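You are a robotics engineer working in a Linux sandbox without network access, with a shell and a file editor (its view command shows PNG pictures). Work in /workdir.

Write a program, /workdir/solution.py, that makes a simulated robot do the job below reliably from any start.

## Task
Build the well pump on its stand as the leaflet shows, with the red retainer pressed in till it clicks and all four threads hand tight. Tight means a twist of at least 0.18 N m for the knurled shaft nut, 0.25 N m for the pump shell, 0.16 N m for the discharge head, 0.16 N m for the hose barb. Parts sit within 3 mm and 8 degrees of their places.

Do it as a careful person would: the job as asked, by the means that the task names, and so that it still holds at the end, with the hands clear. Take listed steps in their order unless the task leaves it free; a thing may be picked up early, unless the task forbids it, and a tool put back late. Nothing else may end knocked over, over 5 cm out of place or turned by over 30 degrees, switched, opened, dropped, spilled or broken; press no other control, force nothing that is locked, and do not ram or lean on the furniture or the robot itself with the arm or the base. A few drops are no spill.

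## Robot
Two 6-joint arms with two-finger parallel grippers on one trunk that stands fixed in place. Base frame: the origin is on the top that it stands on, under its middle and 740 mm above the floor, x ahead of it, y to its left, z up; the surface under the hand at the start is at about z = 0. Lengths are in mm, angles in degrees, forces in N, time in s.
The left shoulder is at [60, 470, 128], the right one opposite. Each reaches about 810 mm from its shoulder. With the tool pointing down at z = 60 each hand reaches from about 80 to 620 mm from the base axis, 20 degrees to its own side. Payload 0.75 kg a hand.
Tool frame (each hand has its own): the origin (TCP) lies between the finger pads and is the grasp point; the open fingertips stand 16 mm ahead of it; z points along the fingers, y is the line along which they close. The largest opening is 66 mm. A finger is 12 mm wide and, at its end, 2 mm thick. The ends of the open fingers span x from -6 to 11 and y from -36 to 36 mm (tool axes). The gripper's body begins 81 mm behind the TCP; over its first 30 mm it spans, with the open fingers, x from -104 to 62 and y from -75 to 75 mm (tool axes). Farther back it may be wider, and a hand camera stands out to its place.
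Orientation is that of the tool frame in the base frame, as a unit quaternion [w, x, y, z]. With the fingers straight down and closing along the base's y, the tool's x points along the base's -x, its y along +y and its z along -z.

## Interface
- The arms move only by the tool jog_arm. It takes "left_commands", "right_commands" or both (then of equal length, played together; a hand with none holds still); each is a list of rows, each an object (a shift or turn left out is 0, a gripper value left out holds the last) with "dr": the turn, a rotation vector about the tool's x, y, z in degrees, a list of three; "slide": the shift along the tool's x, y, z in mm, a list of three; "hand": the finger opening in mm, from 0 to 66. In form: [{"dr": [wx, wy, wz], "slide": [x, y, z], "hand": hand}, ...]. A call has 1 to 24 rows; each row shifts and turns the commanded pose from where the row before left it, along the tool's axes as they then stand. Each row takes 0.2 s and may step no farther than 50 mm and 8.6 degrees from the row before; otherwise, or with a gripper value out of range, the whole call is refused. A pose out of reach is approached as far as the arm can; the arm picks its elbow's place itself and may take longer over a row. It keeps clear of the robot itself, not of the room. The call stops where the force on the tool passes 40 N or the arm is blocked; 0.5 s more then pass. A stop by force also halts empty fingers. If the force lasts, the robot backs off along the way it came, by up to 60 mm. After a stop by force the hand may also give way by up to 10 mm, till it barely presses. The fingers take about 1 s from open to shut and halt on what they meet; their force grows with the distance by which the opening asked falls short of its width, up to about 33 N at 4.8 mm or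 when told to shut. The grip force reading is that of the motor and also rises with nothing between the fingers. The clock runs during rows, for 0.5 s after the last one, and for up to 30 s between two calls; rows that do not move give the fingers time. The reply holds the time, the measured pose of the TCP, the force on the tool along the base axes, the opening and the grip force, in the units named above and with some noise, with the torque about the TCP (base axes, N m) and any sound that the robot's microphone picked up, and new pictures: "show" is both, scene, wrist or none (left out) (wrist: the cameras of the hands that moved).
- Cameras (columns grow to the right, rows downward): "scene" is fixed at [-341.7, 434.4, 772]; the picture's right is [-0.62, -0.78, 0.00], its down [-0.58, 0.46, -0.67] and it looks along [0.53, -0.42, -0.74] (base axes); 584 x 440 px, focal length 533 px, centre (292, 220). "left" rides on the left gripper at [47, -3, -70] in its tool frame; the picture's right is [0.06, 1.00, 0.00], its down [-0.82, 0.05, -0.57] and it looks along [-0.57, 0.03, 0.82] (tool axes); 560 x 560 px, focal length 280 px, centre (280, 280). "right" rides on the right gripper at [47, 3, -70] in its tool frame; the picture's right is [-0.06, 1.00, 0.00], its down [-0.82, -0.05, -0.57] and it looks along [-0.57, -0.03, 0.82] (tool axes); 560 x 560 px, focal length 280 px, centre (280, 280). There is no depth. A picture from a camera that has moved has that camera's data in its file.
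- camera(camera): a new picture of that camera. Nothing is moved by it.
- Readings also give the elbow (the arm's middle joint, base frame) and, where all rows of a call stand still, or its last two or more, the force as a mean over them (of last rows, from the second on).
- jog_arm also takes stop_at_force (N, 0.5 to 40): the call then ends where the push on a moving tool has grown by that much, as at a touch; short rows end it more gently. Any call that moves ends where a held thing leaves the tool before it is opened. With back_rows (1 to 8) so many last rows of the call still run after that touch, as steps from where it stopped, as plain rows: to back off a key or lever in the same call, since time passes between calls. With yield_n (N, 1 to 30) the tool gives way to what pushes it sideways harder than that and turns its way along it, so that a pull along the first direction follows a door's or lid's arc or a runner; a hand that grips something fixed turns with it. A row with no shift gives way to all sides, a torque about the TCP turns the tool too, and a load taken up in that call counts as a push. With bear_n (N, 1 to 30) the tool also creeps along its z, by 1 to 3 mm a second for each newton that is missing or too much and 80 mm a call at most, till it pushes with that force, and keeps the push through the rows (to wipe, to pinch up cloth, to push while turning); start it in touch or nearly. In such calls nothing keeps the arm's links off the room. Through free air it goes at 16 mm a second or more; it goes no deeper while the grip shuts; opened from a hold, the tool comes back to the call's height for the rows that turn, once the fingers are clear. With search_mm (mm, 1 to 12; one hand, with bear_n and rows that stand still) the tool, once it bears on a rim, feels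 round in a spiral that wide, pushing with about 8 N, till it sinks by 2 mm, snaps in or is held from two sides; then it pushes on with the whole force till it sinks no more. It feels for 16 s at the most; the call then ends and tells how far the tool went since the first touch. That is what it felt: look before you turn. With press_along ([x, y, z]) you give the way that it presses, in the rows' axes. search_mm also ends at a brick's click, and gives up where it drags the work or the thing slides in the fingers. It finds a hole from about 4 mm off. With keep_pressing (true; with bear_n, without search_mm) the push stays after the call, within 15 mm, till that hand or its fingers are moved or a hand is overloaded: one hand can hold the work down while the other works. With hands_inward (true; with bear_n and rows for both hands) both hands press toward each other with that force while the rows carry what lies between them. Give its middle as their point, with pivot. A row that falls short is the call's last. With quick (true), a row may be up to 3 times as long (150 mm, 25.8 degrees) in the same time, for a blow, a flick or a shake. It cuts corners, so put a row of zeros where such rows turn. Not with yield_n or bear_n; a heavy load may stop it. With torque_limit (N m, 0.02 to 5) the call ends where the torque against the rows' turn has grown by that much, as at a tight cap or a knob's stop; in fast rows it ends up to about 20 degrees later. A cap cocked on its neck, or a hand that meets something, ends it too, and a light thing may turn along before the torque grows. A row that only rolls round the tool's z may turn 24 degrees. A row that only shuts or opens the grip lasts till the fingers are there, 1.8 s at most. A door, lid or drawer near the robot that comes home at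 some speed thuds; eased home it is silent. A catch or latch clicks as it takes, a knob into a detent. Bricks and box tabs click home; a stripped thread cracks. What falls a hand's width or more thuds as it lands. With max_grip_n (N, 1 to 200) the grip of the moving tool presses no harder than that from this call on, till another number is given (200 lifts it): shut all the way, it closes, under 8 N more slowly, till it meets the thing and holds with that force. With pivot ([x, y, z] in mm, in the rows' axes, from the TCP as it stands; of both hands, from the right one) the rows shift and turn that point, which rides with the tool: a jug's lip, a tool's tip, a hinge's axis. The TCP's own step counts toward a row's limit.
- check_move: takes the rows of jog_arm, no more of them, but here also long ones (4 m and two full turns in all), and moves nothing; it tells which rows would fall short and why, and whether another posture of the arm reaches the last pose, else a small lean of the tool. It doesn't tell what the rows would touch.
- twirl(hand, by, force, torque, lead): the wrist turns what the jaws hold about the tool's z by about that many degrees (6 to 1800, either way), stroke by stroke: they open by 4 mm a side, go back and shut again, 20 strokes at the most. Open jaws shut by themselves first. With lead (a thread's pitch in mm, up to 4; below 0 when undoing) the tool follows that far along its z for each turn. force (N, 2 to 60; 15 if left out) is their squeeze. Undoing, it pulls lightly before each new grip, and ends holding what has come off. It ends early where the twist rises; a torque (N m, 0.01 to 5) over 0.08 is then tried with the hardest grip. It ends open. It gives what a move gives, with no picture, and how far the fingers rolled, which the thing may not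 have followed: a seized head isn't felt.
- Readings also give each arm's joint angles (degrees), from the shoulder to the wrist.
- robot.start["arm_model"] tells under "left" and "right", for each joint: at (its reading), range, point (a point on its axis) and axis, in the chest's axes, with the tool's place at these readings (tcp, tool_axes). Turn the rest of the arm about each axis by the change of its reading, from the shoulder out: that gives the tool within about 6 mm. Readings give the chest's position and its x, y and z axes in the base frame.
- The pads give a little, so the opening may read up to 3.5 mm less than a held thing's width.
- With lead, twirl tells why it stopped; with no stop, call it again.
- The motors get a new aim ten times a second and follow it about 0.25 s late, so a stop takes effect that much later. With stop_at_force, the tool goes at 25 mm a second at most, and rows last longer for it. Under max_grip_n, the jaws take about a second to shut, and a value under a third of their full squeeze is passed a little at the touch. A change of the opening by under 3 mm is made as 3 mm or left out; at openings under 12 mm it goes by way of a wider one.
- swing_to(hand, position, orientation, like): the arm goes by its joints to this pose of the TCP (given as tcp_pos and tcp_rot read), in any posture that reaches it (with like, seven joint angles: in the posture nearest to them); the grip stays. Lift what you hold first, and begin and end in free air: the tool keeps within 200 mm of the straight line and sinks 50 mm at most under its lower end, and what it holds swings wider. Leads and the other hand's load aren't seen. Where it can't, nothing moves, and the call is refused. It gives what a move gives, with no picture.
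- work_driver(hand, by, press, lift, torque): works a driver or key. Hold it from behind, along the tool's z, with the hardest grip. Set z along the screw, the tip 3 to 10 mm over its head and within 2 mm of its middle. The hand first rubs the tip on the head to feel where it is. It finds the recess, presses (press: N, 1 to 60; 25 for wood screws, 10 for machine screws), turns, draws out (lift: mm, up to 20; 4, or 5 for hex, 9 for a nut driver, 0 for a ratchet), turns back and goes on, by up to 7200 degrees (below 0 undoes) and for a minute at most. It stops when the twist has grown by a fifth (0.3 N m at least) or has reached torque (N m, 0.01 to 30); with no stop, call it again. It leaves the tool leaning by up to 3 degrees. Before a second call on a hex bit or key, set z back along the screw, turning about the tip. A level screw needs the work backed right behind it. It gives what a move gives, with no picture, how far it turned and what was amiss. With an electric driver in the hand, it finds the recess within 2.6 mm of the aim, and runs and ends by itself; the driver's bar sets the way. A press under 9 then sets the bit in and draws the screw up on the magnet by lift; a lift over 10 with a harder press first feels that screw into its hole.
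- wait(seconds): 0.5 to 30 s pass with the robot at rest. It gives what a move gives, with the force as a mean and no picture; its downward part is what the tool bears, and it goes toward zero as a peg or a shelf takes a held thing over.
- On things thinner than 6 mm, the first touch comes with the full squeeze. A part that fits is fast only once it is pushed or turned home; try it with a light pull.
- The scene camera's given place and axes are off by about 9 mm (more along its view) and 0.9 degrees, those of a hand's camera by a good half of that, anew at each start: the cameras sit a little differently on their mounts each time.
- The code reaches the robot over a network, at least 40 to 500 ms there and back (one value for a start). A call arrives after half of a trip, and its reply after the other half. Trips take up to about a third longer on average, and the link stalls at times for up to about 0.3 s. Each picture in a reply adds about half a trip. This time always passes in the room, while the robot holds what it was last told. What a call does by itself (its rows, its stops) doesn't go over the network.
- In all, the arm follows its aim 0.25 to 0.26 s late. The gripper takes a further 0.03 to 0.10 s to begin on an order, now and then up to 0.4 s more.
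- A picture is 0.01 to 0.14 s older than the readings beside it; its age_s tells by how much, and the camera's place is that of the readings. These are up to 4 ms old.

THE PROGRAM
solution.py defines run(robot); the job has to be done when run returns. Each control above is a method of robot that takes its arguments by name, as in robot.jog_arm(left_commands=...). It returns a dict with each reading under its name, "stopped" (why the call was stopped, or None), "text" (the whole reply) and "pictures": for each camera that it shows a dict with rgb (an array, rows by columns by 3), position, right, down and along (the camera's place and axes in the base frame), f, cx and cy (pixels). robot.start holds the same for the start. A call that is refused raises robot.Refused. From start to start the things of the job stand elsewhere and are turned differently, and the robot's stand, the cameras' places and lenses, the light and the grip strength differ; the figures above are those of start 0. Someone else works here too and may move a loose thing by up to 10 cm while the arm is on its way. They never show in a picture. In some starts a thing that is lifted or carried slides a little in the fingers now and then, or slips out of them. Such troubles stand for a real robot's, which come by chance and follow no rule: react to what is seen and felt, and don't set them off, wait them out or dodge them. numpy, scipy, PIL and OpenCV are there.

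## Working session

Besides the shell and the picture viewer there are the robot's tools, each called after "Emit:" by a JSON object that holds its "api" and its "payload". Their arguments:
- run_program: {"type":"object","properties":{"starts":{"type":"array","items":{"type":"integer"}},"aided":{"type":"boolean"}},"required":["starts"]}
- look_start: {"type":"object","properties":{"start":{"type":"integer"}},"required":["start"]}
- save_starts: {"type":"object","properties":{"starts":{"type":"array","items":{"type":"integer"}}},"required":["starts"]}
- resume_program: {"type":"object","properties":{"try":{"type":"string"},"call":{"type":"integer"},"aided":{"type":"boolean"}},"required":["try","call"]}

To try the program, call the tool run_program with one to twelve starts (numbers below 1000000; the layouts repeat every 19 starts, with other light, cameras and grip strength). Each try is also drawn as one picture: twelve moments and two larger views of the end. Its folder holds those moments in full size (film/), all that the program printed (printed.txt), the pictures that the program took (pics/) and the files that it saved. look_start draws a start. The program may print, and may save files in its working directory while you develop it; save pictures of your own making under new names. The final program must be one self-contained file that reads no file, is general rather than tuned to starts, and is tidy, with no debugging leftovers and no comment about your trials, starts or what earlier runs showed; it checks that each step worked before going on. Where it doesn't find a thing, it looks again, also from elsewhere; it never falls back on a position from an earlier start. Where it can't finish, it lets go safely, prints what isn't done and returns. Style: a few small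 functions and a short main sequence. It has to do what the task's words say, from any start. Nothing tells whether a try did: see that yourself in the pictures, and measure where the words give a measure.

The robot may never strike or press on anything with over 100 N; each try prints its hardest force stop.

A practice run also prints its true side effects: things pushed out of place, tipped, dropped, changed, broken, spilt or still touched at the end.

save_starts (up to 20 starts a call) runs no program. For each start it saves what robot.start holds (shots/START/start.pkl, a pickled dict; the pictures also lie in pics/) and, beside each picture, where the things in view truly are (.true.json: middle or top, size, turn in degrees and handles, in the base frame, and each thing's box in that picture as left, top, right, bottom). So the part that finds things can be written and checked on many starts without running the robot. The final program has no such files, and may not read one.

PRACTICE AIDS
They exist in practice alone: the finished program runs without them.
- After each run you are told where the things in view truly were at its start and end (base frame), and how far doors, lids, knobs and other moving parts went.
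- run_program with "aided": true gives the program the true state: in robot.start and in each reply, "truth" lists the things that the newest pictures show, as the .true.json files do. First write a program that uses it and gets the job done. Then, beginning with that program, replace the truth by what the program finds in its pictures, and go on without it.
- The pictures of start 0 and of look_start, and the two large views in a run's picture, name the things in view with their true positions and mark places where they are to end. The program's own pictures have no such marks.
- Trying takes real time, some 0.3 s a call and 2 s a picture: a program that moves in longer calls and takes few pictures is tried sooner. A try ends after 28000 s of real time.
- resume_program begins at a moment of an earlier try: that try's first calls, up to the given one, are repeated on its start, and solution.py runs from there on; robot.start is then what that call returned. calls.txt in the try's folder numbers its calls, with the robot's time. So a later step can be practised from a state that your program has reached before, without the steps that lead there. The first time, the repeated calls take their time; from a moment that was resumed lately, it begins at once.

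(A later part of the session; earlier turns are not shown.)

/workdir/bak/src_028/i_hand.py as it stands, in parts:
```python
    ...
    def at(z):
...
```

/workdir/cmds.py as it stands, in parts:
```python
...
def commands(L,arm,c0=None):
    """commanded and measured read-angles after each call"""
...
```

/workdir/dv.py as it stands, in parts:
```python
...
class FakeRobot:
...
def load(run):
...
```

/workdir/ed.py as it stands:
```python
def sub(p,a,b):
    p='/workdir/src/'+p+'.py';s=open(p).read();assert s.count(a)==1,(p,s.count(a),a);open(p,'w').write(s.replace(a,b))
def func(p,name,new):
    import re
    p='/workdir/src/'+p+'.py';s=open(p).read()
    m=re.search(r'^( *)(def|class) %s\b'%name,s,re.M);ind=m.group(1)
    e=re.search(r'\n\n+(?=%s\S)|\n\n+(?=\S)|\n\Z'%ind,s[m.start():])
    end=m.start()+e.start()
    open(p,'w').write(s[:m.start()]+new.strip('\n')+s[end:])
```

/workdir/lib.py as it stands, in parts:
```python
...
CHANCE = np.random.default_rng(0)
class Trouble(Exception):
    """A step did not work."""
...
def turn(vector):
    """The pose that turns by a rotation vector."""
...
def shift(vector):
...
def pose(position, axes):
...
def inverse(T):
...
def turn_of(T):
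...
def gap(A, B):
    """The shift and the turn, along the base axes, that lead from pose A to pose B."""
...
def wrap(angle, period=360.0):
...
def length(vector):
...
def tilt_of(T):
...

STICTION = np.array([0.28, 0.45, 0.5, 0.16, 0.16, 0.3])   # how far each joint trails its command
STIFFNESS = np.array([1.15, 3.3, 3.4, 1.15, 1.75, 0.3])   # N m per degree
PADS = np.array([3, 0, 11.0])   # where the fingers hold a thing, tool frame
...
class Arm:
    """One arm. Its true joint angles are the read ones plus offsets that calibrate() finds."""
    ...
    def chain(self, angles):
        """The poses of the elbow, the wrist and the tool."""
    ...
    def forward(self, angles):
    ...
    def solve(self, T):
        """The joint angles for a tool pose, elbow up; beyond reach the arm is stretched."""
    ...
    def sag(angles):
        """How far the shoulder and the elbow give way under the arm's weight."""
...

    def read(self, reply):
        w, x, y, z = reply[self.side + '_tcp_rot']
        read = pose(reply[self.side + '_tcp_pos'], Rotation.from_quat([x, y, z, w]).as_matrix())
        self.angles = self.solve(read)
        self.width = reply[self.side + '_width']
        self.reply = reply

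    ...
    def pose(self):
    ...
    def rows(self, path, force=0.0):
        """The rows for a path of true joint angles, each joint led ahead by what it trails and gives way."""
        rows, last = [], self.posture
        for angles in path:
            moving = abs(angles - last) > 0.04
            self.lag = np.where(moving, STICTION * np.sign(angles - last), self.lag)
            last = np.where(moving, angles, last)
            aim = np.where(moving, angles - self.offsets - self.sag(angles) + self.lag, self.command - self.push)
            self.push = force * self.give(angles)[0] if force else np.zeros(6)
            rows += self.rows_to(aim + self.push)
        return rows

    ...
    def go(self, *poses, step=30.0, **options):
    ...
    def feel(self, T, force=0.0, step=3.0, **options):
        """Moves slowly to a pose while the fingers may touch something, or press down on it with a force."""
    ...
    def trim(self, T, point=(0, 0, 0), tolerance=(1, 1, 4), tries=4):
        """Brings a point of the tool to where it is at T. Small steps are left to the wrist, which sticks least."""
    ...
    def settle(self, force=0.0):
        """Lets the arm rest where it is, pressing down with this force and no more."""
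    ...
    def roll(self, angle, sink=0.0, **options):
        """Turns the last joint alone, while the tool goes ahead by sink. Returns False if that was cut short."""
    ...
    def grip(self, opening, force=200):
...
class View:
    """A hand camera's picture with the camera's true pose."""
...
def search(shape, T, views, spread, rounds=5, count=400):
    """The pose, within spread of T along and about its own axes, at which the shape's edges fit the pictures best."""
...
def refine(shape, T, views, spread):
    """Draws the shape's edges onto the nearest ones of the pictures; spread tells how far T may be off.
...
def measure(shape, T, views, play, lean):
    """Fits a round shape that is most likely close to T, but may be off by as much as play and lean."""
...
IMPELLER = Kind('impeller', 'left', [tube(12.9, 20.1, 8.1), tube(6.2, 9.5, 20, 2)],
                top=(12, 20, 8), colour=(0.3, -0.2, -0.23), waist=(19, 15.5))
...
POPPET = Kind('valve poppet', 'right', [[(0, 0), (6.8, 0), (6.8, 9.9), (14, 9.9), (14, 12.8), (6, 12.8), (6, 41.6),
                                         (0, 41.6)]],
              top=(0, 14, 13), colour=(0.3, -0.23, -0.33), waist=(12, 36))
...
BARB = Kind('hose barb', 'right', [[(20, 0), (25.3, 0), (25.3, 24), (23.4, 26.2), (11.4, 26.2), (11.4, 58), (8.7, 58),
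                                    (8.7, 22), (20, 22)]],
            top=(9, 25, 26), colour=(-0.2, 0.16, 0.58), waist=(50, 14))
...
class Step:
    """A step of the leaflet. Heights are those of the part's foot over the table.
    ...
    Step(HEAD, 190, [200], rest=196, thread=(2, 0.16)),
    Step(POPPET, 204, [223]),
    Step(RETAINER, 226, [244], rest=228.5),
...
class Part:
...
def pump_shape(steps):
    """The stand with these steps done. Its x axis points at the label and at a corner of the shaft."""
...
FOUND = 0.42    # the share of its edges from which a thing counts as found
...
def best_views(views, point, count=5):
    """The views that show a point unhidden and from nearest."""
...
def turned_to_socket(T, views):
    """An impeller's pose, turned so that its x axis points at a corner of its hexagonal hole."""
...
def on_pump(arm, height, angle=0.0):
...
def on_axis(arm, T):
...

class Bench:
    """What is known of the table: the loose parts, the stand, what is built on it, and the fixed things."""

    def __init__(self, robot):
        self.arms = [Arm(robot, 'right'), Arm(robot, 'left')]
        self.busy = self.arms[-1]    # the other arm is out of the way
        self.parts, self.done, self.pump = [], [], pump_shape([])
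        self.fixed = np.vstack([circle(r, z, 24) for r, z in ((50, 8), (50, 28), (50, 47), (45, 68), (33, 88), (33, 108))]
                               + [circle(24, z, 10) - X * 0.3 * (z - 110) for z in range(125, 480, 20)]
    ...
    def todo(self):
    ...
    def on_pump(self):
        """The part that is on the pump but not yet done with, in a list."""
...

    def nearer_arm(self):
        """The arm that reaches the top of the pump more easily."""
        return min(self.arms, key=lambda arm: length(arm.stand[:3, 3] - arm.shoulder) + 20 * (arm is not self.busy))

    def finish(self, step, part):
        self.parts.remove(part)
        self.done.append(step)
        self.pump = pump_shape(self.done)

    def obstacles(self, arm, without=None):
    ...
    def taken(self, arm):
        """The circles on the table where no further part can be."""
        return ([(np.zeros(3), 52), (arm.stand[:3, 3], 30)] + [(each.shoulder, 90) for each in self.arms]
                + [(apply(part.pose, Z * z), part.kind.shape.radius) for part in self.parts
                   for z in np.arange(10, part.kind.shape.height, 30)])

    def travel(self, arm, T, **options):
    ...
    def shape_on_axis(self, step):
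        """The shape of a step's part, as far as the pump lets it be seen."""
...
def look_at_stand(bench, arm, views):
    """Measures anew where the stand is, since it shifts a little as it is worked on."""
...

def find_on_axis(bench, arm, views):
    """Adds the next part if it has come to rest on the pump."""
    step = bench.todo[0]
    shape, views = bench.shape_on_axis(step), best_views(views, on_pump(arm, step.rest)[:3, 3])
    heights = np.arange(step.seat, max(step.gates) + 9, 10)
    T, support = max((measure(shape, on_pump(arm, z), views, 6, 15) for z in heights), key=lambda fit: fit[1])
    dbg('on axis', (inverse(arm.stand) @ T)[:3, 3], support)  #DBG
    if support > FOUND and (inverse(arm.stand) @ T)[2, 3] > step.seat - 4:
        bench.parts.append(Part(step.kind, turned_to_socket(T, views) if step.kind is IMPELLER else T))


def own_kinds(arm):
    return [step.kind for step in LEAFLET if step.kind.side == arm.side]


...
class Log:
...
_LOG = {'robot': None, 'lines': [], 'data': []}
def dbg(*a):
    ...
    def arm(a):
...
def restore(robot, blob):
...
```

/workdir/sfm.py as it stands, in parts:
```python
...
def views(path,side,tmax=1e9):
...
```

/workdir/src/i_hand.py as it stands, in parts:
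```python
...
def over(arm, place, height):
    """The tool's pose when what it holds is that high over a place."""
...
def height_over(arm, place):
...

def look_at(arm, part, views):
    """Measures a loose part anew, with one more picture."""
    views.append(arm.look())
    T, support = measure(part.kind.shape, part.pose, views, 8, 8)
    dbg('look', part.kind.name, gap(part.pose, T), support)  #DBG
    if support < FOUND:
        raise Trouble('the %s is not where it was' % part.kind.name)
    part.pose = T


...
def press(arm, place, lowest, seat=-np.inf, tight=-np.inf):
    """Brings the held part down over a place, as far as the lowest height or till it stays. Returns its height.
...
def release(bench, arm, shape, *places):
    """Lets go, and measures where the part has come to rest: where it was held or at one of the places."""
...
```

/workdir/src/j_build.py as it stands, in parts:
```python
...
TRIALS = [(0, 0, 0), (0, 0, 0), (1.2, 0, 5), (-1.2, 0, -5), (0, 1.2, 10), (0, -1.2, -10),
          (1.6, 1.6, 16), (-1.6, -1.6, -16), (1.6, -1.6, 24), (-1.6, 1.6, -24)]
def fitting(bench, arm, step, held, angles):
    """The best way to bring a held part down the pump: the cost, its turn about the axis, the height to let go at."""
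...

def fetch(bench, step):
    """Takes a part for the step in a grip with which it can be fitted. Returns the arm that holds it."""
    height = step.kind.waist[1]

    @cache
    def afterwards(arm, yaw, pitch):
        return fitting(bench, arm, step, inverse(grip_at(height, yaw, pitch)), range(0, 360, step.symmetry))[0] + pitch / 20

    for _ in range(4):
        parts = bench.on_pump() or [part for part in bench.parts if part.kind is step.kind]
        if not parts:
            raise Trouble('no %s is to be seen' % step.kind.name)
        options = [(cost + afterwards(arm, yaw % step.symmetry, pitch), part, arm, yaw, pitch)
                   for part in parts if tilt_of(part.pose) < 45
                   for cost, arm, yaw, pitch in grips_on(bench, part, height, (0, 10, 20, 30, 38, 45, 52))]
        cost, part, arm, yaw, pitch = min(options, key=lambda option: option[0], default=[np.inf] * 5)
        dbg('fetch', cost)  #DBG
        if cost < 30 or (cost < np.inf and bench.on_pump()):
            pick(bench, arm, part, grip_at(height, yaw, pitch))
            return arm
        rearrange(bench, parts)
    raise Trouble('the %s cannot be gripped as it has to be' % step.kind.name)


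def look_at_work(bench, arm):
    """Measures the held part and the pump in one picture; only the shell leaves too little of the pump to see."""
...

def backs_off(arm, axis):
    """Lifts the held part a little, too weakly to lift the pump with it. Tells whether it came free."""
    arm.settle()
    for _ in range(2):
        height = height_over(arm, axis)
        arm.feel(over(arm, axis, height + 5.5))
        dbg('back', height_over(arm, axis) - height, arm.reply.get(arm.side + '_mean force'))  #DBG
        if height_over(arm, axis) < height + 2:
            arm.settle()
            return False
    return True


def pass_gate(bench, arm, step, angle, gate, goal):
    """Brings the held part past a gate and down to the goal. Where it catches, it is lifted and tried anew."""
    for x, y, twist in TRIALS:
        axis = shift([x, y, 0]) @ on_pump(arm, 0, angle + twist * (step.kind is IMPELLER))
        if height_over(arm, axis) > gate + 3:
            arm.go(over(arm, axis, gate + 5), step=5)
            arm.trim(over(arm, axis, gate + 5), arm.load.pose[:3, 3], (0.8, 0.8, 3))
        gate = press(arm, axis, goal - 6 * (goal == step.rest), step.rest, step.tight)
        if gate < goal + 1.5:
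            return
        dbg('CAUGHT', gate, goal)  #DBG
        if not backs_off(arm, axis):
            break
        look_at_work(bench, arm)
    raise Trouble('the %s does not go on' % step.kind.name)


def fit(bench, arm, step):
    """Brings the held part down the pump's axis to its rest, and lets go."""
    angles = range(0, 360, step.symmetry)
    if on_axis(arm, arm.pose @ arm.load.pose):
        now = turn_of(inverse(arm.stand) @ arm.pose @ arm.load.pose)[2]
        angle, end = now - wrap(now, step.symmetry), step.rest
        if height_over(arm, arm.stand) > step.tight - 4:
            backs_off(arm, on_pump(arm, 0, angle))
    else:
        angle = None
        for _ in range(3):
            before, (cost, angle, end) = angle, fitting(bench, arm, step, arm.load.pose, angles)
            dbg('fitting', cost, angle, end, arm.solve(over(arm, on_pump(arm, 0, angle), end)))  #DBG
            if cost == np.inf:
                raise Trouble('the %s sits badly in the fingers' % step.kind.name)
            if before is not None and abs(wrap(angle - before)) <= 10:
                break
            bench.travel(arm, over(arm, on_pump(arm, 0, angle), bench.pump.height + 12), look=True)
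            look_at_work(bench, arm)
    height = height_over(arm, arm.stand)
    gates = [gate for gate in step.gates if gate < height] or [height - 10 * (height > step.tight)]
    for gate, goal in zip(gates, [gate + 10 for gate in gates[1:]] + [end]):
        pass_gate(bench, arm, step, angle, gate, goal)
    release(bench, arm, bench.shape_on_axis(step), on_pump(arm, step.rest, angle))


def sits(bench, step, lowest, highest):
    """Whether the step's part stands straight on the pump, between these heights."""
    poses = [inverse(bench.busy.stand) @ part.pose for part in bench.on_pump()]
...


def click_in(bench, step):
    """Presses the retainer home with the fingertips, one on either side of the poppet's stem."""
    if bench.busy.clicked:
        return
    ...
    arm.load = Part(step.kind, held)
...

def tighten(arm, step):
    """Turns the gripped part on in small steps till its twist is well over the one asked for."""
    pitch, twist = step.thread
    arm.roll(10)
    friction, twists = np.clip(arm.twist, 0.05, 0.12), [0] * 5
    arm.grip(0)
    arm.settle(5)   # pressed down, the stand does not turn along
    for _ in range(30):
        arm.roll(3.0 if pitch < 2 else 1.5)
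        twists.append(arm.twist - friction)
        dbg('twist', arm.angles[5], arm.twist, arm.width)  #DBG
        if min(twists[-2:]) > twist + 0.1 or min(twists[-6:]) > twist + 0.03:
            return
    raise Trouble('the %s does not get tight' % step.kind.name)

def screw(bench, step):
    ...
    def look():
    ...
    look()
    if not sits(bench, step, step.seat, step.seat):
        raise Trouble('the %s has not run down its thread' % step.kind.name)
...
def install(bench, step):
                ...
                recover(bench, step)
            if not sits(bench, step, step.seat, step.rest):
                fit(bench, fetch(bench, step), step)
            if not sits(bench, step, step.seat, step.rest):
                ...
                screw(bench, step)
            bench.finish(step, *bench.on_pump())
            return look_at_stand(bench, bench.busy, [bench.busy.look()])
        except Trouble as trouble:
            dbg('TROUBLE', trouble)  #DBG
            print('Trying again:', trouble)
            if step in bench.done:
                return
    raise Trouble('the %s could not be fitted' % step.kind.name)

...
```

```bash
cd /workdir && grep -E "^31[1-4] " runs/037_start1/dbg.txt | cut -c1-260; grep -E "^3(2[6-9]|3[0-2]) " runs/037_start1/dbg.txt | grep -E "pick|fetch"| cut -c1-200; python - <<'E'
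import sys;sys.path.insert(0,'/workdir')
from cmds import *
np.set_printoptions(precision=1,suppress=True,linewidth=200)
L=pickle.load(open('runs/037_start1/log.pkl','rb'));arm=Arm(FakeRobot(L[0][2]),'left');C=commands(L,arm)
for i in range(311,315):
    c,q,r=C[i];print(i,q,arm.forward(q)[:3,3],arm.chain(q)[1][:3,3])
T=arm.forward(C[312][0])
for row in L[313][1]['left_commands']: T=T@shift(row.get('slide',[0,0,0]))@turn(row.get('dr',[0,0,0]));print(arm.solve(T),T[:3,3])
print(L[313][2]['text'][-400:])
E
grep -E "found|not " runs/037_start11/dbg.txt | grep sleeve | head; grep -E "^(22[4-9]|230) " runs/037_start11/dbg.txt | cut -c1-150
```

```text
311 696s released impeller [ 0.4 0.65 0.01 -0.22 -0.22 0.37] 0.62
311 696s stand [0.27 0.56 0.05] 0.52
311 696s ===== s10 diffuser
311 696s fetch 7.03
311 696s pick left diffuser [232.33 360.74 4.94] 11.09 pitch 20.00
312 701s look diffuser [-1.13 -1.37 0.25 -0.74 -0. 0. ] 0.75
313 703s CUT left ["left hand out of reach, approached as far as the arm can: row 5 (row 5: the arm would meet the robot's body; short by 5.0 mm and 0.0 degrees)"]
313 703s TROUBLE the left arm was held up
311 [-80.9   9.7  95.4   4.7  34.4 -11.1] [143.8   6.5 199.2] [114.1 133.  350.9]
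312 [ -0.7 -12.8 140.6 -39.3  55.5 109.4] [239.4 363.7  72.3] [229.2 468.  242.3]
313 [ -0.4  -3.2 144.2 -45.8  46.6 120.6] [238.6 364.7  29.9] [231.6 468.9 200.1]
314 [ -0.4  -3.  144.3 -45.9  46.1 120.7] [239.7 365.5  28.7] [231.7 468.9 199.4]
[ -0.6 -11.2 139.4 -40.9  55.2 111.2] [248.  360.8  74.4]
[ -0.6  -9.  141.6 -42.3  52.3 113.8] [242.7 361.5  58.2]
[ -0.6  -6.6 142.7 -44.1  49.7 116.7] [242.4 362.   46.6]
[ -0.7  -4.  143.7 -46.1  47.1 119.9] [242.1 362.4  35. ]
[ -0.7  -1.2 144.6 -48.4  44.6 123.4] [241.6 362.9  23.3]
[ -0.7  -1.2 144.6 -48.4  44.6 123.4] [241.6 362.9  23.3]
[ -0.7  -1.2 144.6 -48.4  44.6 123.4] [241.6 362.9  23.3]
02, -0.228, 0.974, -0.009]
right_contact_force: [1.0, 0.1, 0.2]
right_ft_torque: [0.02, 0.02, -0.01]
right_width: 65.5
right_grip_force: 0.1
right_joint angles: [55.8, -20.8, 0.0, 106.7, -0.9, 94.7, 29.4]
right_elbow: [31.1, -512.1, 430.2]
left joints allow a turn about the tool's z of: [0.0, -130.0]
chest position: [0.0, -0.1, 127.9]
chest axes: [[1.0, 0.0, 0.0], [0.0, 1.0, 0.0], [0.0, 0.0, 1.0]]
22 71s found bearing sleeve [197.08 153.91 6.66] 0.00 0.71
390 837s TROUBLE the bearing sleeve is not home
402 871s not bearing sleeve [ -6.47 402.2 5.16] 0.00 0.30
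402 871s not bearing sleeve [ 93.75 378.99 0.49] 27.84 0.20
402 871s not bearing sleeve [148.25 436.66 3.56] 47.38 0.21
402 871s not bearing sleeve [368.57 107.92 13.67] 0.00 0.29
402 871s not bearing sleeve [ 62.24 373.96 10.54] 0.00 0.15
402 871s not bearing sleeve [378.4 106.18 24.52] 72.78 0.34
402 871s found bearing sleeve [ -0.81 400.56 16.65] 90.49 0.67
402 871s TROUBLE the bearing sleeve cannot be gripped
224 491s look diffuser [-0.86 0.5 1.32 0.32 1. -0.02] 0.71
225 494s look diffuser [ 0.07 -0.01 0.09 -0.03 -0.04 0. ] 0.42
225 494s trim [ 0.38 -2.67 1.62] [-0.06 0.18 -0.32]
226 495s trim [-0.77 1.12 -1.75] [-0.03 -0.3 0.29]
227 496s trim [ 0.5 -0.69 1.99] [-0.1 -0.07 0.04]
228 497s trim [-1.34 1.1 -0.4 ] [0.02 0.04 0.03]
229 499s gripped 0.00 [-1.83 1.68 -1.29 -0.03 0.15 -0.18]
229 499s TROUBLE the fingers missed the diffuser
```

```bash
cd /workdir && cat > axis.py <<'E'
import sys,re,pickle
from lib import *
import lib
lib._LOG['echo']=False
for run in sys.argv[1:]:
    L=pickle.load(open(run+'/log.pkl','rb'));D=pickle.load(open(run+'/data.pkl','rb'))
    states=[d for d in D if d[1]=='state'];lines=open(run+'/dbg.txt').read().split('\n');last=0;n={}
    for l in lines:
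        if 'TROUBLE' in l: last=int(l.split()[0])
        if ' on axis ' not in l: continue
        i=int(l.split()[0]);st=[d for d in states if d[0]<i][-1];n[st[2]]=n.get(st[2],0)+1
        if n[st[2]]>2: continue
        b=restore(None,st[3]);side=list(L[i][2]['pictures'])[0];arm=[a for a in b.arms if a.side==side][0];views=[]
        for j in range(max(last+1,i-11),i+1):
            r=L[j][2]
            if side in r.get('pictures',{}) and side+'_tcp_pos' in r: arm.read(r);views.append(View(arm,arm.angles,arm.width,r['pictures'][side]))
        look_at_stand(b,arm,best_views(views,on_pump(arm,60)[:3,3]))
        for name,step in (('now',b.todo[0]),('next',b.todo[1])):
            if name=='next': b.done=b.done+[b.todo[0]];b.pump=pump_shape(b.done)
            shape,vs=b.shape_on_axis(step),best_views(views,on_pump(arm,step.rest)[:3,3]);out=''
            T,s=refine(shape,search(shape,on_pump(arm,step.rest),vs,[1.5,1.5,2,0,0,0]),vs,[1,1,1,0.5,0.5,0]);a=inverse(on_pump(arm,step.rest))@T
            out+='nom %+.1f %.1f %.2f |'%(a[2,3],length(a[:2,3]),s)
            for z in np.arange(step.seat,max(step.gates)+9,10)[:3]:
                T,s=measure(shape,on_pump(arm,z),vs,6,15);a=inverse(on_pump(arm,step.rest))@T;out+=' %+.1f %.1f t%.0f %.2f,'%(a[2,3],length(a[:2,3]),tilt_of(a),s)
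            print(run[-7:],i,name,step.kind.name[-7:],len(vs),out)
E
(OMP_NUM_THREADS=1 python axis.py runs/037_start1 runs/037_start2 runs/037_start11 > tmp/s1.txt & OMP_NUM_THREADS=1 python axis.py runs/037_start4 runs/037_start14 > tmp/s2.txt; wait); cat tmp/s1.txt tmp/s2.txt
```

```text
_start1 395 now aft nut 5 nom +0.2 1.1 0.55 | +0.2 1.0 t1 0.56, +0.1 0.9 t1 0.56, +12.2 3.1 t6 0.29,
_start1 395 next p shell 5 nom -4.1 3.5 0.27 | -6.4 2.6 t2 0.27, +0.8 5.3 t3 0.24, +9.5 3.8 t5 0.27,
_start1 654 now  poppet 3 nom +0.6 2.1 0.58 | +0.3 0.4 t4 0.58, +0.4 1.9 t6 0.59, +18.0 8.9 t22 0.39,
_start1 654 next etainer 2 nom -3.6 2.9 0.25 | -4.8 5.6 t4 0.27, -0.0 9.9 t14 0.30, +16.8 4.1 t4 0.26,
_start2 369 now  sleeve 5 nom +0.2 0.7 0.47 | +0.2 1.0 t2 0.46, +0.2 0.7 t0 0.47, +18.5 4.7 t3 0.22,
_start2 369 next aft nut 4 nom -4.0 1.6 0.19 | -4.7 1.1 t4 0.20, -4.9 0.8 t11 0.20, +13.6 7.1 t5 0.16,
_start2 649 now  poppet 5 nom +0.7 0.8 0.50 | +0.2 5.1 t7 0.65, +0.2 5.1 t7 0.64, +30.8 7.0 t8 0.32,
_start2 649 next etainer 4 nom -3.0 2.5 0.25 | -10.7 0.9 t2 0.44, -0.3 1.9 t12 0.22, +19.8 3.8 t3 0.16,
_start2 665 now  poppet 4 nom -0.9 1.2 0.55 | -0.7 2.4 t2 0.57, -0.5 2.2 t2 0.52, +13.8 3.4 t12 0.27,
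_start2 665 next etainer 5 nom -3.2 2.8 0.25 | -11.2 2.5 t3 0.41, +0.5 5.5 t9 0.24, +8.0 11.0 t15 0.20,
start11 243 now iffuser 5 nom -1.2 2.1 0.24 | -11.4 0.9 t4 0.30, +4.2 6.9 t29 0.25, +16.7 4.4 t4 0.17,
start11 243 next mpeller 5 nom -3.1 2.4 0.14 | -12.9 7.5 t1 0.30, +12.6 4.5 t3 0.16, +22.1 5.0 t5 0.14,
start11 402 now  sleeve 5 nom -0.6 2.1 0.46 | -0.6 2.1 t1 0.47, -0.6 1.9 t1 0.47, +21.3 3.5 t5 0.17,
start11 402 next aft nut 5 nom +2.9 1.0 0.17 | -5.2 1.4 t4 0.19, +4.7 3.8 t3 0.17, +9.1 9.0 t26 0.19,
_start4 45 now  screen 5 nom -2.8 2.6 0.35 | -4.0 0.4 t5 0.41, -4.4 1.5 t17 0.37, +15.5 3.0 t6 0.30,
_start4 45 next mpeller 5 nom -1.6 2.2 0.25 | -1.2 0.9 t7 0.26, +6.3 6.6 t1 0.23, +16.3 7.3 t4 0.21,
_start4 667 now  poppet 5 nom -0.9 0.2 0.49 | +0.1 2.6 t6 0.49, +0.3 5.0 t8 0.51, +9.5 4.6 t12 0.26,
_start4 667 next etainer 4 nom -3.1 1.3 0.24 | -10.2 1.4 t3 0.38, +4.9 3.7 t2 0.16, +11.1 9.2 t4 0.18,
_start4 683 now  poppet 3 nom -0.5 0.6 0.56 | +0.3 3.1 t6 0.56, +0.5 1.6 t5 0.56, +9.0 4.9 t5 0.27,
_start4 683 next etainer 3 nom -3.6 0.2 0.25 | -9.4 3.3 t2 0.41, +0.9 6.8 t6 0.24, +15.8 4.2 t3 0.14,
start14 90 now mpeller 4 nom -4.1 2.3 0.29 | -3.8 3.0 t1 0.28, -0.9 6.9 t9 0.29, +9.1 13.4 t12 0.26,
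start14 90 next iffuser 5 nom -3.5 3.5 0.19 | -15.3 6.1 t4 0.42, -2.1 4.4 t18 0.32, +16.3 7.1 t4 0.17,
start14 424 now aft nut 4 nom +0.1 0.4 0.53 | -0.0 0.4 t2 0.53, -0.0 0.4 t2 0.54, +10.8 3.2 t2 0.31,
start14 424 next p shell 5 nom -3.6 3.5 0.29 | -3.9 2.6 t2 0.35, +1.8 3.0 t1 0.31, +11.7 3.1 t1 0.33,
start14 659 now  poppet 4 nom +0.8 0.5 0.47 | +0.4 5.6 t9 0.57, +0.4 5.4 t8 0.58, +19.6 4.2 t5 0.40,
start14 659 next etainer 4 nom -3.3 2.2 0.25 | -10.5 0.9 t3 0.41, +4.4 4.6 t4 0.18, +10.3 11.5 t2 0.25,
start14 675 now  poppet 3 nom +0.2 0.3 0.48 | +0.1 4.8 t7 0.61, +0.1 5.0 t7 0.62, +18.7 8.7 t3 0.53,
start14 675 next etainer 2 nom -2.6 2.8 0.25 | -11.8 0.5 t9 0.46, +1.8 1.7 t11 0.31, +11.8 2.4 t4 0.35,
```

```bash
cd /workdir && cp -r src bak/src_037 && python - <<'E'
from ed import *
sub('b_arm',"STICTION = np.array([0.28, 0.45, 0.5, 0.16, 0.16, 0.3])   # how far each joint trails its command\n","")
sub('b_arm',"    def read(self, reply):",'''    def stiction(self, angles):
        """How far each joint trails its command; the shoulder the more, the more it bears."""
        return np.array([0.28, 0.15 + 0.55 * abs(self.sag(angles)[1]), 0.5, 0.16, 0.16, 0.3])

    def read(self, reply):''')
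sub('b_arm',"STICTION * np.sign","self.stiction(angles) * np.sign")
sub('e_parts',"Step(POPPET, 204, [223])","Step(POPPET, 204, [222, 213])")
sub('h_bench',"(each.shoulder, 90)","(each.shoulder, 115)")
func('h_bench','find_on_axis','''
def find_on_axis(bench, arm, views):
    """Adds the next part if it has come to rest on the pump, where it is most likely in its place."""
    step = bench.todo[0]
    shape, views = bench.shape_on_axis(step), best_views(views, on_pump(arm, step.rest)[:3, 3])
    heights = [step.rest, *np.arange(step.seat, max(step.gates) + 9, 10)]
    fits = [measure(shape, on_pump(arm, z), views, 6, 15) for z in heights]
    fits = [(support + 0.05 * sits(arm, step, T, step.rest), T) for T, support in fits
            if (inverse(arm.stand) @ T)[2, 3] > step.seat - 3]
    support, T = max(fits, key=lambda fit: fit[0], default=(0, None))
    if fits: dbg('on axis', (inverse(arm.stand) @ T)[:3, 3], tilt_of(T), support)  #DBG
    if support > FOUND + 0.02:
        bench.parts.append(Part(step.kind, turned_to_socket(T, views) if step.kind is IMPELLER else T))
''')
sub('h_bench','''class Bench:''','''def sits(arm, step, T, highest):
    """Whether a step's part at T stands straight on the pump, no higher than that. Small parts measure less well."""
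    T, play = inverse(arm.stand) @ T, 2 if step.kind.shape.radius > 19 else 3.5
    return length(T[:2, 3]) < 2 * play and step.seat - play - 1 < T[2, 3] < highest + play and tilt_of(T) < 3 * play


class Bench:''')
sub('h_bench','''    def nearer_arm(self):''','''    def placed(self, step):
        """Whether the step's part has got down the pump as far as it goes without a turn or a click."""
        return any(sits(self.busy, step, part.pose, step.rest) for part in self.on_pump())

    def nearer_arm(self):''')
func('i_hand','look_at','''
def look_at(bench, arm, part, views):
    """Measures a part anew, with one more picture."""
    views.append(arm.look())
    shape = bench.shape_on_axis(bench.todo[0]) if on_axis(arm, part.pose) else part.kind.shape
    T, support = measure(shape, part.pose, views, 8, 8)
    dbg('look', part.kind.name, gap(part.pose, T), support)  #DBG
    if support < FOUND:
        raise Trouble('the %s is not where it was' % part.kind.name)
    part.pose = T
''')
s=open('src/i_hand.py').read().replace("    look_at(arm, part, views)","    look_at(bench, arm, part, views)");open('src/i_hand.py','w').write(s)
func('j_build','backs_off','''
def backs_off(arm, axis):
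    """Lifts the held part a little, too weakly to lift the pump with it. Tells whether it came free."""
    arm.settle()
    start = height_over(arm, axis)
    for _ in range(3):
        height = height_over(arm, axis)
        arm.feel(over(arm, axis, height + 5.5))
        dbg('back', height_over(arm, axis) - height, arm.reply.get(arm.side + '_mean force'))  #DBG
        if height_over(arm, axis) > start + 6.5:
            return True
        if height_over(arm, axis) < height + 2:
            break
    arm.settle()
    return False
''')
func('j_build','pass_gate','''
def lower(arm, step, axis, end):
    """Brings the held part down an axis, setting it right over each gate. Tells whether it got to the end."""
    for gate in step.gates:
        if press(arm, axis, gate + 8) > gate + 10:
            return False
        if height_over(arm, axis) > gate + 2:
            arm.trim(over(arm, axis, max(height_over(arm, axis), gate + 6)), arm.load.pose[:3, 3], (0.8, 0.8, 3))
    return press(arm, axis, end - 6 * (end == step.rest), step.rest, step.tight) < end + 1.5


def line_up(bench, arm, step):
    """Brings the held part over the pump, turned as suits the arm. Returns that turn and the height to let go at."""
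    angle = None
    for _ in range(3):
        before, (cost, angle, end) = angle, fitting(bench, arm, step, arm.load.pose, range(0, 360, step.symmetry))
        dbg('fitting', cost, angle, end, arm.solve(over(arm, on_pump(arm, 0, angle), end)))  #DBG
        if cost == np.inf:
            raise Trouble('the %s sits badly in the fingers' % step.kind.name)
        if before is not None and abs(wrap(angle - before)) <= 10:
            break
        bench.travel(arm, over(arm, on_pump(arm, 0, angle), bench.pump.height + 12), look=True)
        look_at_work(bench, arm)
    return angle, end
''')
func('j_build','fit','''
def fit(bench, arm, step):
    """Brings the held part down the pump to its rest, and lets go. Where it catches, it is lifted and tried anew."""
    if on_axis(arm, arm.pose @ arm.load.pose):
        now = turn_of(inverse(arm.stand) @ arm.pose @ arm.load.pose)[2]
        angle, end = now - wrap(now, step.symmetry), step.rest
        if height_over(arm, arm.stand) > step.tight - 4:
            backs_off(arm, on_pump(arm, 0, angle))
    else:
        angle, end = line_up(bench, arm, step)
    for x, y, twist in TRIALS:
        axis = shift([x, y, 0]) @ on_pump(arm, 0, angle + twist * (step.kind is IMPELLER))
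        if lower(arm, step, axis, end):
            return release(bench, arm, bench.shape_on_axis(step), on_pump(arm, step.rest, angle))
        dbg('CAUGHT', height_over(arm, axis), end)  #DBG
        if not backs_off(arm, axis):
            break
        look_at_work(bench, arm)
    raise Trouble('the %s does not go on' % step.kind.name)
''')
s=open('src/j_build.py').read()
a=s.index('def sits(');b=s.index('def click_in');s=s[:a]+s[b:]
s=s.replace("sits(bench, step, step.seat, step.rest)","bench.placed(step)").replace("sits(bench, step, step.seat, step.seat)","sits(arm, step, part.pose, step.seat)")
open('src/j_build.py','w').write(s)
sub('j_build','''def fetch(bench, step):
    """Takes a part for the step in a grip with which it can be fitted. Returns the arm that holds it."""''','''def fetch(bench, step, mishaps):
    """Takes a part for the step in a grip with which it can be fitted. Returns the arm that holds it.

    After mishaps, grips that are nearly as good get their turn.
    """''')
sub('j_build','''        cost, part, arm, yaw, pitch = min(options, key=lambda option: option[0], default=[np.inf] * 5)''','''        cost, part, arm, yaw, pitch = min(options, key=lambda option: option[0] + CHANCE.normal(0, 0.7 * mishaps),
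                                          default=[np.inf] * 5)''')
sub('j_build',"fetch(bench, step), step)","fetch(bench, step, attempt), step)")
sub('j_build','''            bench.finish(step, *bench.on_pump())
            return look_at_stand(bench, bench.busy, [bench.busy.look()])
        except Trouble as trouble:
            dbg('TROUBLE', trouble)  #DBG
            print('Trying again:', trouble)
            if step in bench.done:
                return
''','''            return bench.finish(step)
        except Trouble as trouble:
            dbg('TROUBLE', trouble)  #DBG
            print('Trying again:', trouble)
''')
sub('h_bench','''    def finish(self, step, part):
        self.parts.remove(part)
        self.done.append(step)
        self.pump = pump_shape(self.done)
''','''    def finish(self, step):
        self.parts.remove(*self.on_pump())
        self.done.append(step)
        self.pump = pump_shape(self.done)
        with suppress(Trouble):
            look_at_stand(self, self.busy, [self.busy.look()])
''')
func('j_build','tighten','''
def tighten(arm, step):
    """Turns the gripped part on in small steps till its twist stays well over the one asked for."""
    pitch, twist = step.thread
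    arm.grip(0)
    arm.settle(5)   # pressed down, the stand does not turn along
    twists = [0] * 3
    for _ in range(40 if step.kind is BARB else 20):
        arm.roll(3.0 if pitch < 2 else 1.5)
        twists.append(arm.twist)
        dbg('twist', arm.angles[5], arm.twist, arm.width)  #DBG
        if min(twists[-3:]) > 0.65 and step.kind is not BARB:
            return
''')
E
python build.py && grep -n "STICTION" src/*.py; sed -n '/^def screw/,/^def free_hand/p' src/j_build.py | tail -14
```

```text
            arm.settle()
        arm.grip(opening)
        if snug:
            break
    ready(step.seat, -40)
    part.pose = shift(Z * (step.seat - height)) @ part.pose
    look()
    if not sits(arm, step, part.pose, step.seat):
        raise Trouble('the %s has not run down its thread' % step.kind.name)
    tighten(arm, step)
    withdraw(arm, opening)


def free_hand(bench):
```

Emit:
{"api": "run_program", "payload": {"starts": [19,22,24,25], "aided": true}}

```text
start 19: the program ran to its end; ended at 1508 s after 797 calls; force stops 1, the hardest at 41 N; side effects: none; picture: runs/038_start19/film.png
truly, at the start (base frame, mm): pump stand middle [195.0, -36.0, 93.0], turned -82.0 degrees; impeller middle [95.0, 284.0, 18.0], turned 66.0 degrees; diffuser middle [243.0, 352.0, 17.0], turned 162.0 degrees; impeller middle [97.0, 215.0, 18.0], turned -90.0 degrees; diffuser middle [247.0, 215.0, 19.0], turned -90.0 degrees; impeller middle [114.0, 119.0, 18.0], turned 12.0 degrees; diffuser middle [247.0, 133.0, 19.0], turned -90.0 degrees; impeller middle [29.0, 321.0, 18.0], turned -173.0 degrees; diffuser middle [173.0, 297.0, 19.0], turned -90.0 degrees; impeller middle [23.0, 215.0, 18.0], turned -90.0 degrees; diffuser middle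 [173.0, 215.0, 19.0], turned -90.0 degrees; inlet screen middle [61.0, -181.0, 21.0], turned -61.0 degrees; bearing sleeve middle [173.0, 160.0, 14.0], turned 19.0 degrees; valve poppet middle [129.0, -181.0, 29.0], turned -89.0 degrees; knurled shaft nut middle [-12.0, 127.0, 14.0], turned 169.0 degrees; pump shell middle [220.0, -269.0, 86.0], turned -89.0 degrees
truly, at the end (base frame, mm): pump stand middle [177.0, -12.0, 93.0], turned -108.0 degrees; diffuser middle [177.0, -12.0, 148.0], turned 154.0 degrees; diffuser middle [177.0, -13.0, 88.0], turned -58.0 degrees; diffuser middle [177.0, -13.0, 68.0], turned 92.0 degrees; impeller middle [177.0, -12.0, 150.0], turned -51.0 degrees; diffuser middle [177.0, -13.0, 128.0], turned 94.0 degrees; diffuser middle [177.0, -13.0, 108.0], turned 112.0 degrees; inlet screen middle [177.0, -12.0, 31.0], turned 60.0 degrees; bearing sleeve middle [177.0, -12.0, 166.0], turned -21.0 degrees; valve poppet middle [178.0, -12.0, 225.0], turned -99.0 degrees; knurled shaft nut middle [177.0, -12.0, 178.0], turned 25.0 degrees; pump shell middle [177.0, -12.0, 122.0], turned -93.0 degrees; discharge head middle [177.0, -12.0, 211.0], turned -131.0 degrees; valve retainer middle [177.0, -12.0, 233.0], turned 85.0 degrees; hose barb middle [177.0, -12.0, 249.0], turned -84.0 degrees; stage board middle [135.0, 215.0, 4.0], turned -90.0 degrees
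Trying again: the pump shell slipped out of the fingers
The pump is built.

start 22: the program ran to its end; ended at 1536 s after 797 calls; force stops 0; side effects: none; picture: runs/038_start22/film.png
truly, at the start (base frame, mm): pump stand middle [208.0, -32.0, 93.0], turned 163.0 degrees; impeller middle [113.0, 314.0, 18.0], turned 172.0 degrees; diffuser middle [180.0, 367.0, 11.0], turned 1.0 degrees; impeller middle [97.0, 215.0, 18.0], turned -90.0 degrees; diffuser middle [247.0, 215.0, 19.0], turned -90.0 degrees; impeller middle [77.0, 148.0, 18.0], turned 117.0 degrees; diffuser middle [258.0, 131.0, 19.0], turned 145.0 degrees; impeller middle [27.0, 327.0, 18.0], turned -78.0 degrees; diffuser middle [173.0, 297.0, 19.0], turned -90.0 degrees; impeller middle [40.0, 210.0, 18.0], turned 85.0 degrees; diffuser middle [173.0, 215.0, 19.0], turned -90.0 degrees; inlet screen middle [6.0, -148.0, 19.0], turned -39.0 degrees; bearing sleeve middle [148.0, 144.0, 14.0], turned -65.0 degrees; valve poppet middle [135.0, -180.0, 29.0], turned -90.0 degrees; knurled shaft nut middle [23.0, 133.0, 14.0], turned -90.0 degrees; pump shell middle [225.0, -270.0, 86.0], turned -90.0 degrees
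truly, at the end (base frame, mm): pump stand middle [203.0, -22.0, 93.0], turned 150.0 degrees; diffuser middle [203.0, -22.0, 148.0], turned -177.0 degrees; diffuser middle [203.0, -22.0, 88.0], turned -19.0 degrees; diffuser middle [203.0, -23.0, 68.0], turned -35.0 degrees; impeller middle [203.0, -22.0, 150.0], turned 152.0 degrees; diffuser middle [203.0, -22.0, 128.0], turned 104.0 degrees; diffuser middle [203.0, -22.0, 108.0], turned 121.0 degrees; inlet screen middle [203.0, -22.0, 31.0], turned -60.0 degrees; bearing sleeve middle [204.0, -22.0, 166.0], turned -61.0 degrees; valve poppet middle [203.0, -22.0, 225.0], turned -144.0 degrees; knurled shaft nut middle [203.0, -22.0, 178.0], turned -154.0 degrees; pump shell middle [203.0, -22.0, 122.0], turned -102.0 degrees; discharge head middle [203.0, -22.0, 211.0], turned 78.0 degrees; hose barb middle [203.0, -22.0, 249.0], turned -88.0 degrees; casing board middle [135.0, -226.0, 7.0], turned -90.0 degrees; stage board middle [135.0, 215.0, 4.0], turned -90.0 degrees
Trying again: the diffuser does not go on
The pump is built.

start 24: the program ran to its end; ended at 1818 s after 970 calls; force stops 1, the hardest at 45 N; side effects: none; picture: runs/038_start24/film.png
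truly, at the start (base frame, mm): pump stand middle [154.0, -28.0, 93.0], turned -69.0 degrees; impeller middle [105.0, 270.0, 18.0], turned -133.0 degrees; diffuser middle [247.0, 297.0, 19.0], turned -90.0 degrees; impeller middle [92.0, 201.0, 18.0], turned -61.0 degrees; diffuser middle [247.0, 215.0, 19.0], turned -90.0 degrees; impeller middle [97.0, 133.0, 18.0], turned -90.0 degrees; diffuser middle [360.0, 230.0, 11.0], turned 115.0 degrees; impeller middle [40.0, 285.0, 18.0], turned 1.0 degrees; diffuser middle [173.0, 297.0, 19.0], turned -90.0 degrees; impeller middle [23.0, 215.0, 18.0], turned -90.0 degrees; diffuser middle [173.0, 215.0, 19.0], turned -90.0 degrees; inlet screen middle [-16.0, -159.0, 18.0], turned -180.0 degrees; bearing sleeve middle [211.0, 149.0, 14.0], turned -51.0 degrees; valve poppet middle [135.0, -180.0, 29.0], turned -90.0 degrees; knurled shaft nut middle [-14.0, 151.0, 14.0], turned 101.0 degrees; pump shell middle [225.0, -270.0, 86.0], turned -90.0 degrees
truly, at the end (base frame, mm): pump stand middle [151.0, -24.0, 93.0], turned -97.0 degrees; impeller middle [151.0, -24.0, 150.0], turned 85.0 degrees; diffuser middle [152.0, -24.0, 128.0], turned -146.0 degrees; diffuser middle [152.0, -25.0, 88.0], turned 124.0 degrees; diffuser middle [152.0, -24.0, 108.0], turned 34.0 degrees; diffuser middle [151.0, -24.0, 148.0], turned 97.0 degrees; diffuser middle [152.0, -25.0, 68.0], turned 42.0 degrees; inlet screen middle [152.0, -24.0, 31.0], turned 151.0 degrees; valve poppet middle [152.0, -24.0, 225.0], turned -88.0 degrees; knurled shaft nut middle [151.0, -24.0, 178.0], turned 55.0 degrees; pump shell middle [151.0, -24.0, 122.0], turned -97.0 degrees; discharge head middle [151.0, -24.0, 211.0], turned -107.0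 degrees; hose barb middle [151.0, -24.0, 249.0], turned -86.0 degrees; casing board middle [136.0, -226.0, 7.0], turned -90.0 degrees; stage board middle [135.0, 215.0, 4.0], turned -90.0 degrees; well pump leaflet middle [452.0, -78.0, 133.0], turned -80.0 degrees
Trying again: the impeller does not go on
Trying again: the discharge head has not run down its thread
Trying again: the hose barb has not run down its thread
The pump is built.

start 25: the program ran to its end; ended at 1830 s after 932 calls; force stops 1, the hardest at 44 N; side effects: none; picture: runs/038_start25/film.png
truly, at the start (base frame, mm): pump stand middle [200.0, -13.0, 93.0], turned -83.0 degrees; impeller middle [97.0, 297.0, 18.0], turned -90.0 degrees; diffuser middle [232.0, 326.0, 19.0], turned 70.0 degrees; diffuser middle [247.0, 215.0, 19.0], turned -90.0 degrees; impeller middle [85.0, 126.0, 18.0], turned -179.0 degrees; diffuser middle [247.0, 133.0, 19.0], turned -90.0 degrees; impeller middle [37.0, 326.0, 18.0], turned 162.0 degrees; diffuser middle [155.0, 298.0, 19.0], turned -90.0 degrees; impeller middle [23.0, 215.0, 18.0], turned -90.0 degrees; diffuser middle [173.0, 215.0, 19.0], turned -90.0 degrees; inlet screen middle [1.0, -155.0, 19.0], turned -160.0 degrees; bearing sleeve middle [187.0, 144.0, 14.0], turned -20.0 degrees; valve poppet middle [135.0, -180.0, 29.0], turned -90.0 degrees; knurled shaft nut middle [23.0, 133.0, 14.0], turned -90.0 degrees; pump shell middle [201.0, -329.0, 34.0], turned -166.0 degrees; discharge head middle [135.0, -270.0, 29.0], turned -90.0 degrees
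truly, at the end (base frame, mm): pump stand middle [186.0, 5.0, 93.0], turned -102.0 degrees; diffuser middle [186.0, 6.0, 128.0], turned 160.0 degrees; diffuser middle [186.0, 5.0, 88.0], turned -20.0 degrees; diffuser middle [186.0, 5.0, 68.0], turned 90.0 degrees; diffuser middle [186.0, 5.0, 148.0], turned 102.0 degrees; diffuser middle [186.0, 6.0, 108.0], turned 118.0 degrees; inlet screen middle [187.0, 5.0, 31.0], turned 156.0 degrees; knurled shaft nut middle [186.0, 5.0, 178.0], turned -51.0 degrees; pump shell middle [186.0, 5.0, 122.0], turned -151.0 degrees; discharge head middle [186.0, 5.0, 211.0], turned -164.0 degrees; hose barb middle [186.0, 5.0, 249.0], turned -86.0 degrees; casing board middle [135.0, -225.0, 7.0], turned -90.0 degrees; stage board middle [135.0, 215.0, 4.0], turned -90.0 degrees; well pump leaflet middle [450.0, -51.0, 133.0], turned -95.0 degrees
Trying again: the impeller does not go on
Trying again: the right arm was held up
The pump is built.
```

```bash
cd /workdir && OMP_NUM_THREADS=1 python st.py 038 && cat > tmp/q.py <<'E'
import sys;sys.path.insert(0,'/workdir')
from cmds import *
for run in sys.argv[1:]:
    L=pickle.load(open(run+'/log.pkl','rb'));calls=[int(l.split()[0]) for l in open(run+'/dbg.txt') if ' twist ' in l]
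    groups=np.split(np.array(calls),np.where(np.diff(calls)>1)[0]+1)
    for g,name in zip(groups,('nut','shell','head','barb')):
        side='left' if 'left_commands' in L[g[0]][1] else 'right'
        rows=[]
        for i in range(g[0]-1,g[-1]+1):
            r=L[i][2];T={t['name']:t for t in r.get('truth',[])}
            y=[v['yaw'] for k,v in T.items() if name in k];st=T.get('pump stand',{'yaw':0,'centre':[0,0]})
            rows.append([r[side+'_ft_torque'][2]*100,y[0] if y else 0,st['yaw'],*st['centre'][:2],r[side+'_width']])
        rows=np.array(rows);d=rows-rows[0];d[:,1:3]=wrap(d[:,1:3])
        print(run[9:],name,side[0],g[0],'stand moved',d[-1,3:5],'w',rows[0,5],rows[-1,5])
        print('    T',' '.join('%2.0f'%v for v in rows[1:,0]))
        if np.ptp(d[:,1]): print('  rel',' '.join('%2.0f'%-v for v in (d[:,1]-d[:,2])[1:]))
        if np.ptp(d[:,2])>1: print('   st',' '.join('%2.0f'%-v for v in d[1:,2]))
E
OMP_NUM_THREADS=1 python tmp/q.py runs/038_start*
```

```text
038_start19 | twist {'s12': '0.34/20', 's13': '0.92/20', 's14': '0.99/12', 's17': '-0.04/40'} | slide [16, 15, 16, 10, 3] | stand -172.39 @12 look 0.60 s5@192 load 0.48 s15@668 released 0.53 s5@223
     s9@331 CUT; s11@363 C185.82; s13@473 CUT; s13@473 T:p shell slipped out of the fingers; s13@503 C155.79; s13@516 C155.70; s13@523 C155.31; snap
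038_start22 | twist {'s12': '0.48/20', 's13': '0.78/4', 's14': '0.34/20', 's17': '1.21/40'} | slide [6, 11, 16, 16, 2] | look 0.54 s8@270 load 0.55 s17@679 stand 0.41 s0@58 released 0.52 s6@242
     s8@290 C120.44; s8@293 T:diffuser does not go on; snap; s17@686 C227.76; s17@693 C227.99; s17@701 C227.53; s17@708 C227.89
038_start24 | twist {'s12': '0.20/20', 's13': '0.95/20', 's14': '0.73/20', 's17': '0.31/40'} | slide [9, 9, 10, 12, 0] | stand -160.05 @22 look 0.44 s2@95 load 0.42 s8@343 released 0.52 s6@250
     s7@276 CUT; s7@276 C146.81; s7@279 T:impeller does not go on; s7@282 set; s12@443 C186.35; s12@455 C185.86; s12@465 C185.95; s13@573 C157.74; s13@586 C136.42; s13@592 C134.98; s13@598 C136.77; s13@604 C136.49; s13@616 C80.17; s14@744 T:e head has not run down its thread; s16@820 set; snap; s17@895 T:e barb has not run down its thread
038_start25 | twist {'s12': '0.22/20', 's13': '1.07/13', 's14': '1.14/9', 's17': '0.75/40'} | slide [11, 15, 14, 20, 11] | stand -173.10 @12 look 0.52 s10@402 load 0.44 s15@774 released 0.50 s13@618
     s6@247 C102.62; s6@256 C101.46; s6@265 C102.95; s9@371 CUT; s9@371 C143.80; s9@374 T:impeller does not go on; s10@418 C147.31; s10@430 C148.03; s10@442 C142.36; s12@492 C186.64; s13@587 CUT; s13@587 T:right arm was held up; s13@607 set; s13@639 C157.23; s16@803 C245.37; s16@814 C244.12; snap
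start19 nut r 447 stand moved [0. 0.] w 25.2 25.5
    T 12 12 17 17 20 21 23 25 26 30 33 38 41 39 45 48 47 44 47 34
  rel  3  5  8 11 14 17 20 23 26 29 32 35 37 40 42 44 44 45 45 45
start19 shell r 577 stand moved [-8.  9.] w 55.5 52.5
    T 58 34 35 34 32 37 47 51 52 57 53 56 39 64 69 54 68 15 61 92
  rel -0  1 -0 -0  1 -0 -0  1 -0 -0 -0 -0  1  1 -0 -0 -0 -0  1 -0
   st -0 -0  1  1  1  2  2  2  3  4  5  5  5  6  7  8  8 10 10 11
start19 head r 647 stand moved [0. 0.] w 54.0 54.4
    T 26 32 31 31 33 38 39 37 55 108 101 99
start19 barb r 754 stand moved [-9. 14.] w 48.1 42.9
    T 35 35 33 32 84 96 96 98 93 83 81 90 85 25 46 65 39 44 45 51 53 59 59 59 45 28 27 18 54 65 64 72 68 37 76 59 69  7 -9 -4
   st -0 -0 -0 -0 -0 -0 -0 -0 -0 -0 -0 -0 -0 -0 -0  1  1  1  1  1  1  1  1  2  3  4  6  8  9  9  9 10 10 11 12 12 13 13 13 13
start22 nut r 461 stand moved [0. 0.] w 26.9 26.0
    T 20 22 29 28 23 18 16  8 -13 -1 19 29 36 35 45 41 49 53 51 48
  rel  2  5  8  9  9  9 10 10  9  9  9 11 13 16 18 20 23 25 26 26
start22 shell r 548 stand moved [0. 0.] w 54.2 54.7
    T 63 90 81 78
  rel -0  1  1  1
start22 head r 599 stand moved [0. 0.] w 55.2 53.7
    T 25 31 32 36 37 33 35 35 58 64 73 66 59 61 51 46 44 15 26 34
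start22 barb r 754 stand moved [-4. 11.] w 48.4 46.9
    T 28 49 77 88 86 85 91 78 70 83 72 73 76 13 30 18 18 32 39 41 43 48 48 49 62 63  7 56 32 35 28 25 21 38 87 116 117 112 126 121
   st -0 -0 -0 -0 -0 -0 -0 -0 -0 -0 -0 -0 -0 -0 -0 -0 -0  1  1  1  1  1  1  1  1  1  1  1  2  4  5  7  8  9  9  9 11 12 12 14
start24 nut r 535 stand moved [-6.  4.] w 25.1 24.8
    T 33 36 43 48 51 60 41 46 48 43 46 42 40 19 24 15 10 13 14 20
  rel  2  5  8 11 14 16 17 18 18 18 19 19 19 19 19 19 19 19 19 20
   st -0 -0 -0 -0 -0 -0 -0 -0  1  1  1  2  2  3  3  4  4  5  6  6
start24 shell r 671 stand moved [0. 0.] w 55.5 53.9
    T  8  7  2  9  8 12  8  8  9  7  8  7  7  8 10 13 18 31 72 95
  rel  1  2  4  5  7  8 -3 -2 -0  1  3  5  6  7 16 16 16 16 16 17
start24 head r 776 stand moved [0. 0.] w 54.9 54.9
    T 10  8 15 19 19 21 17 25 24 25 28 33 29 31 29 36 34 49 62 73
start24 barb r 927 stand moved [-7.  8.] w 49.3 46.8
    T 25 26 27 30 34 35 33 34 34 37 35 31 36 67 73 72 63 69 71 12 36 51 19 26 38 30 45 39  4 31 22 38 47 45 46 54 55 58  4 31
   st -0 -0 -0 -0 -0 -0 -0 -0 -0 -0 -0 -0 -0 -0 -0 -0 -0 -0 -0 -0 -0 -0 -0 -0 -0 -0 -0 -0  2  3  5  5  5  6  6  7  7  7  8  9
start25 nut r 563 stand moved [0. 0.] w 25.2 26.6
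    T 21 22 28 30 32 35 41 39 45 50 56 56 47 50 38 33 32 23 25 22
  rel  2  5  8 11 14 16 19 22 24 27 29 30 31 31 31 31 32 32 32 32
start25 shell r 693 stand moved [0. 0.] w 53.9 53.9
    T 11 13  8  9 15 16 13 36 50 62 81 95 107
  rel -0  2  4  5 10 10 10 10 11 13 14 15 14
start25 head r 757 stand moved [ 0. -1.] w 53.5 53.9
    T 16 32 36 35 39 63 119 116 114
  rel -0  1  3  4  5  6  7  6  6
start25 barb r 889 stand moved [-12.  15.] w 49.3 46.9
    T 32 32 34 34 31 36 36 82 88 87 87 80 85 78 78 52 53 66 25 27 36 33 34 42 41 44 44 36 24 13 43 43 50 50 55 55 56 10 43 75
   st -0 -0  1  1  1  1  1  1  1  2  2  3  3  4  4  5  6  6  7  7  7  7  7  7  7  7  7  9 10 12 13 13 13 14 15 15 16 16 17 17
```

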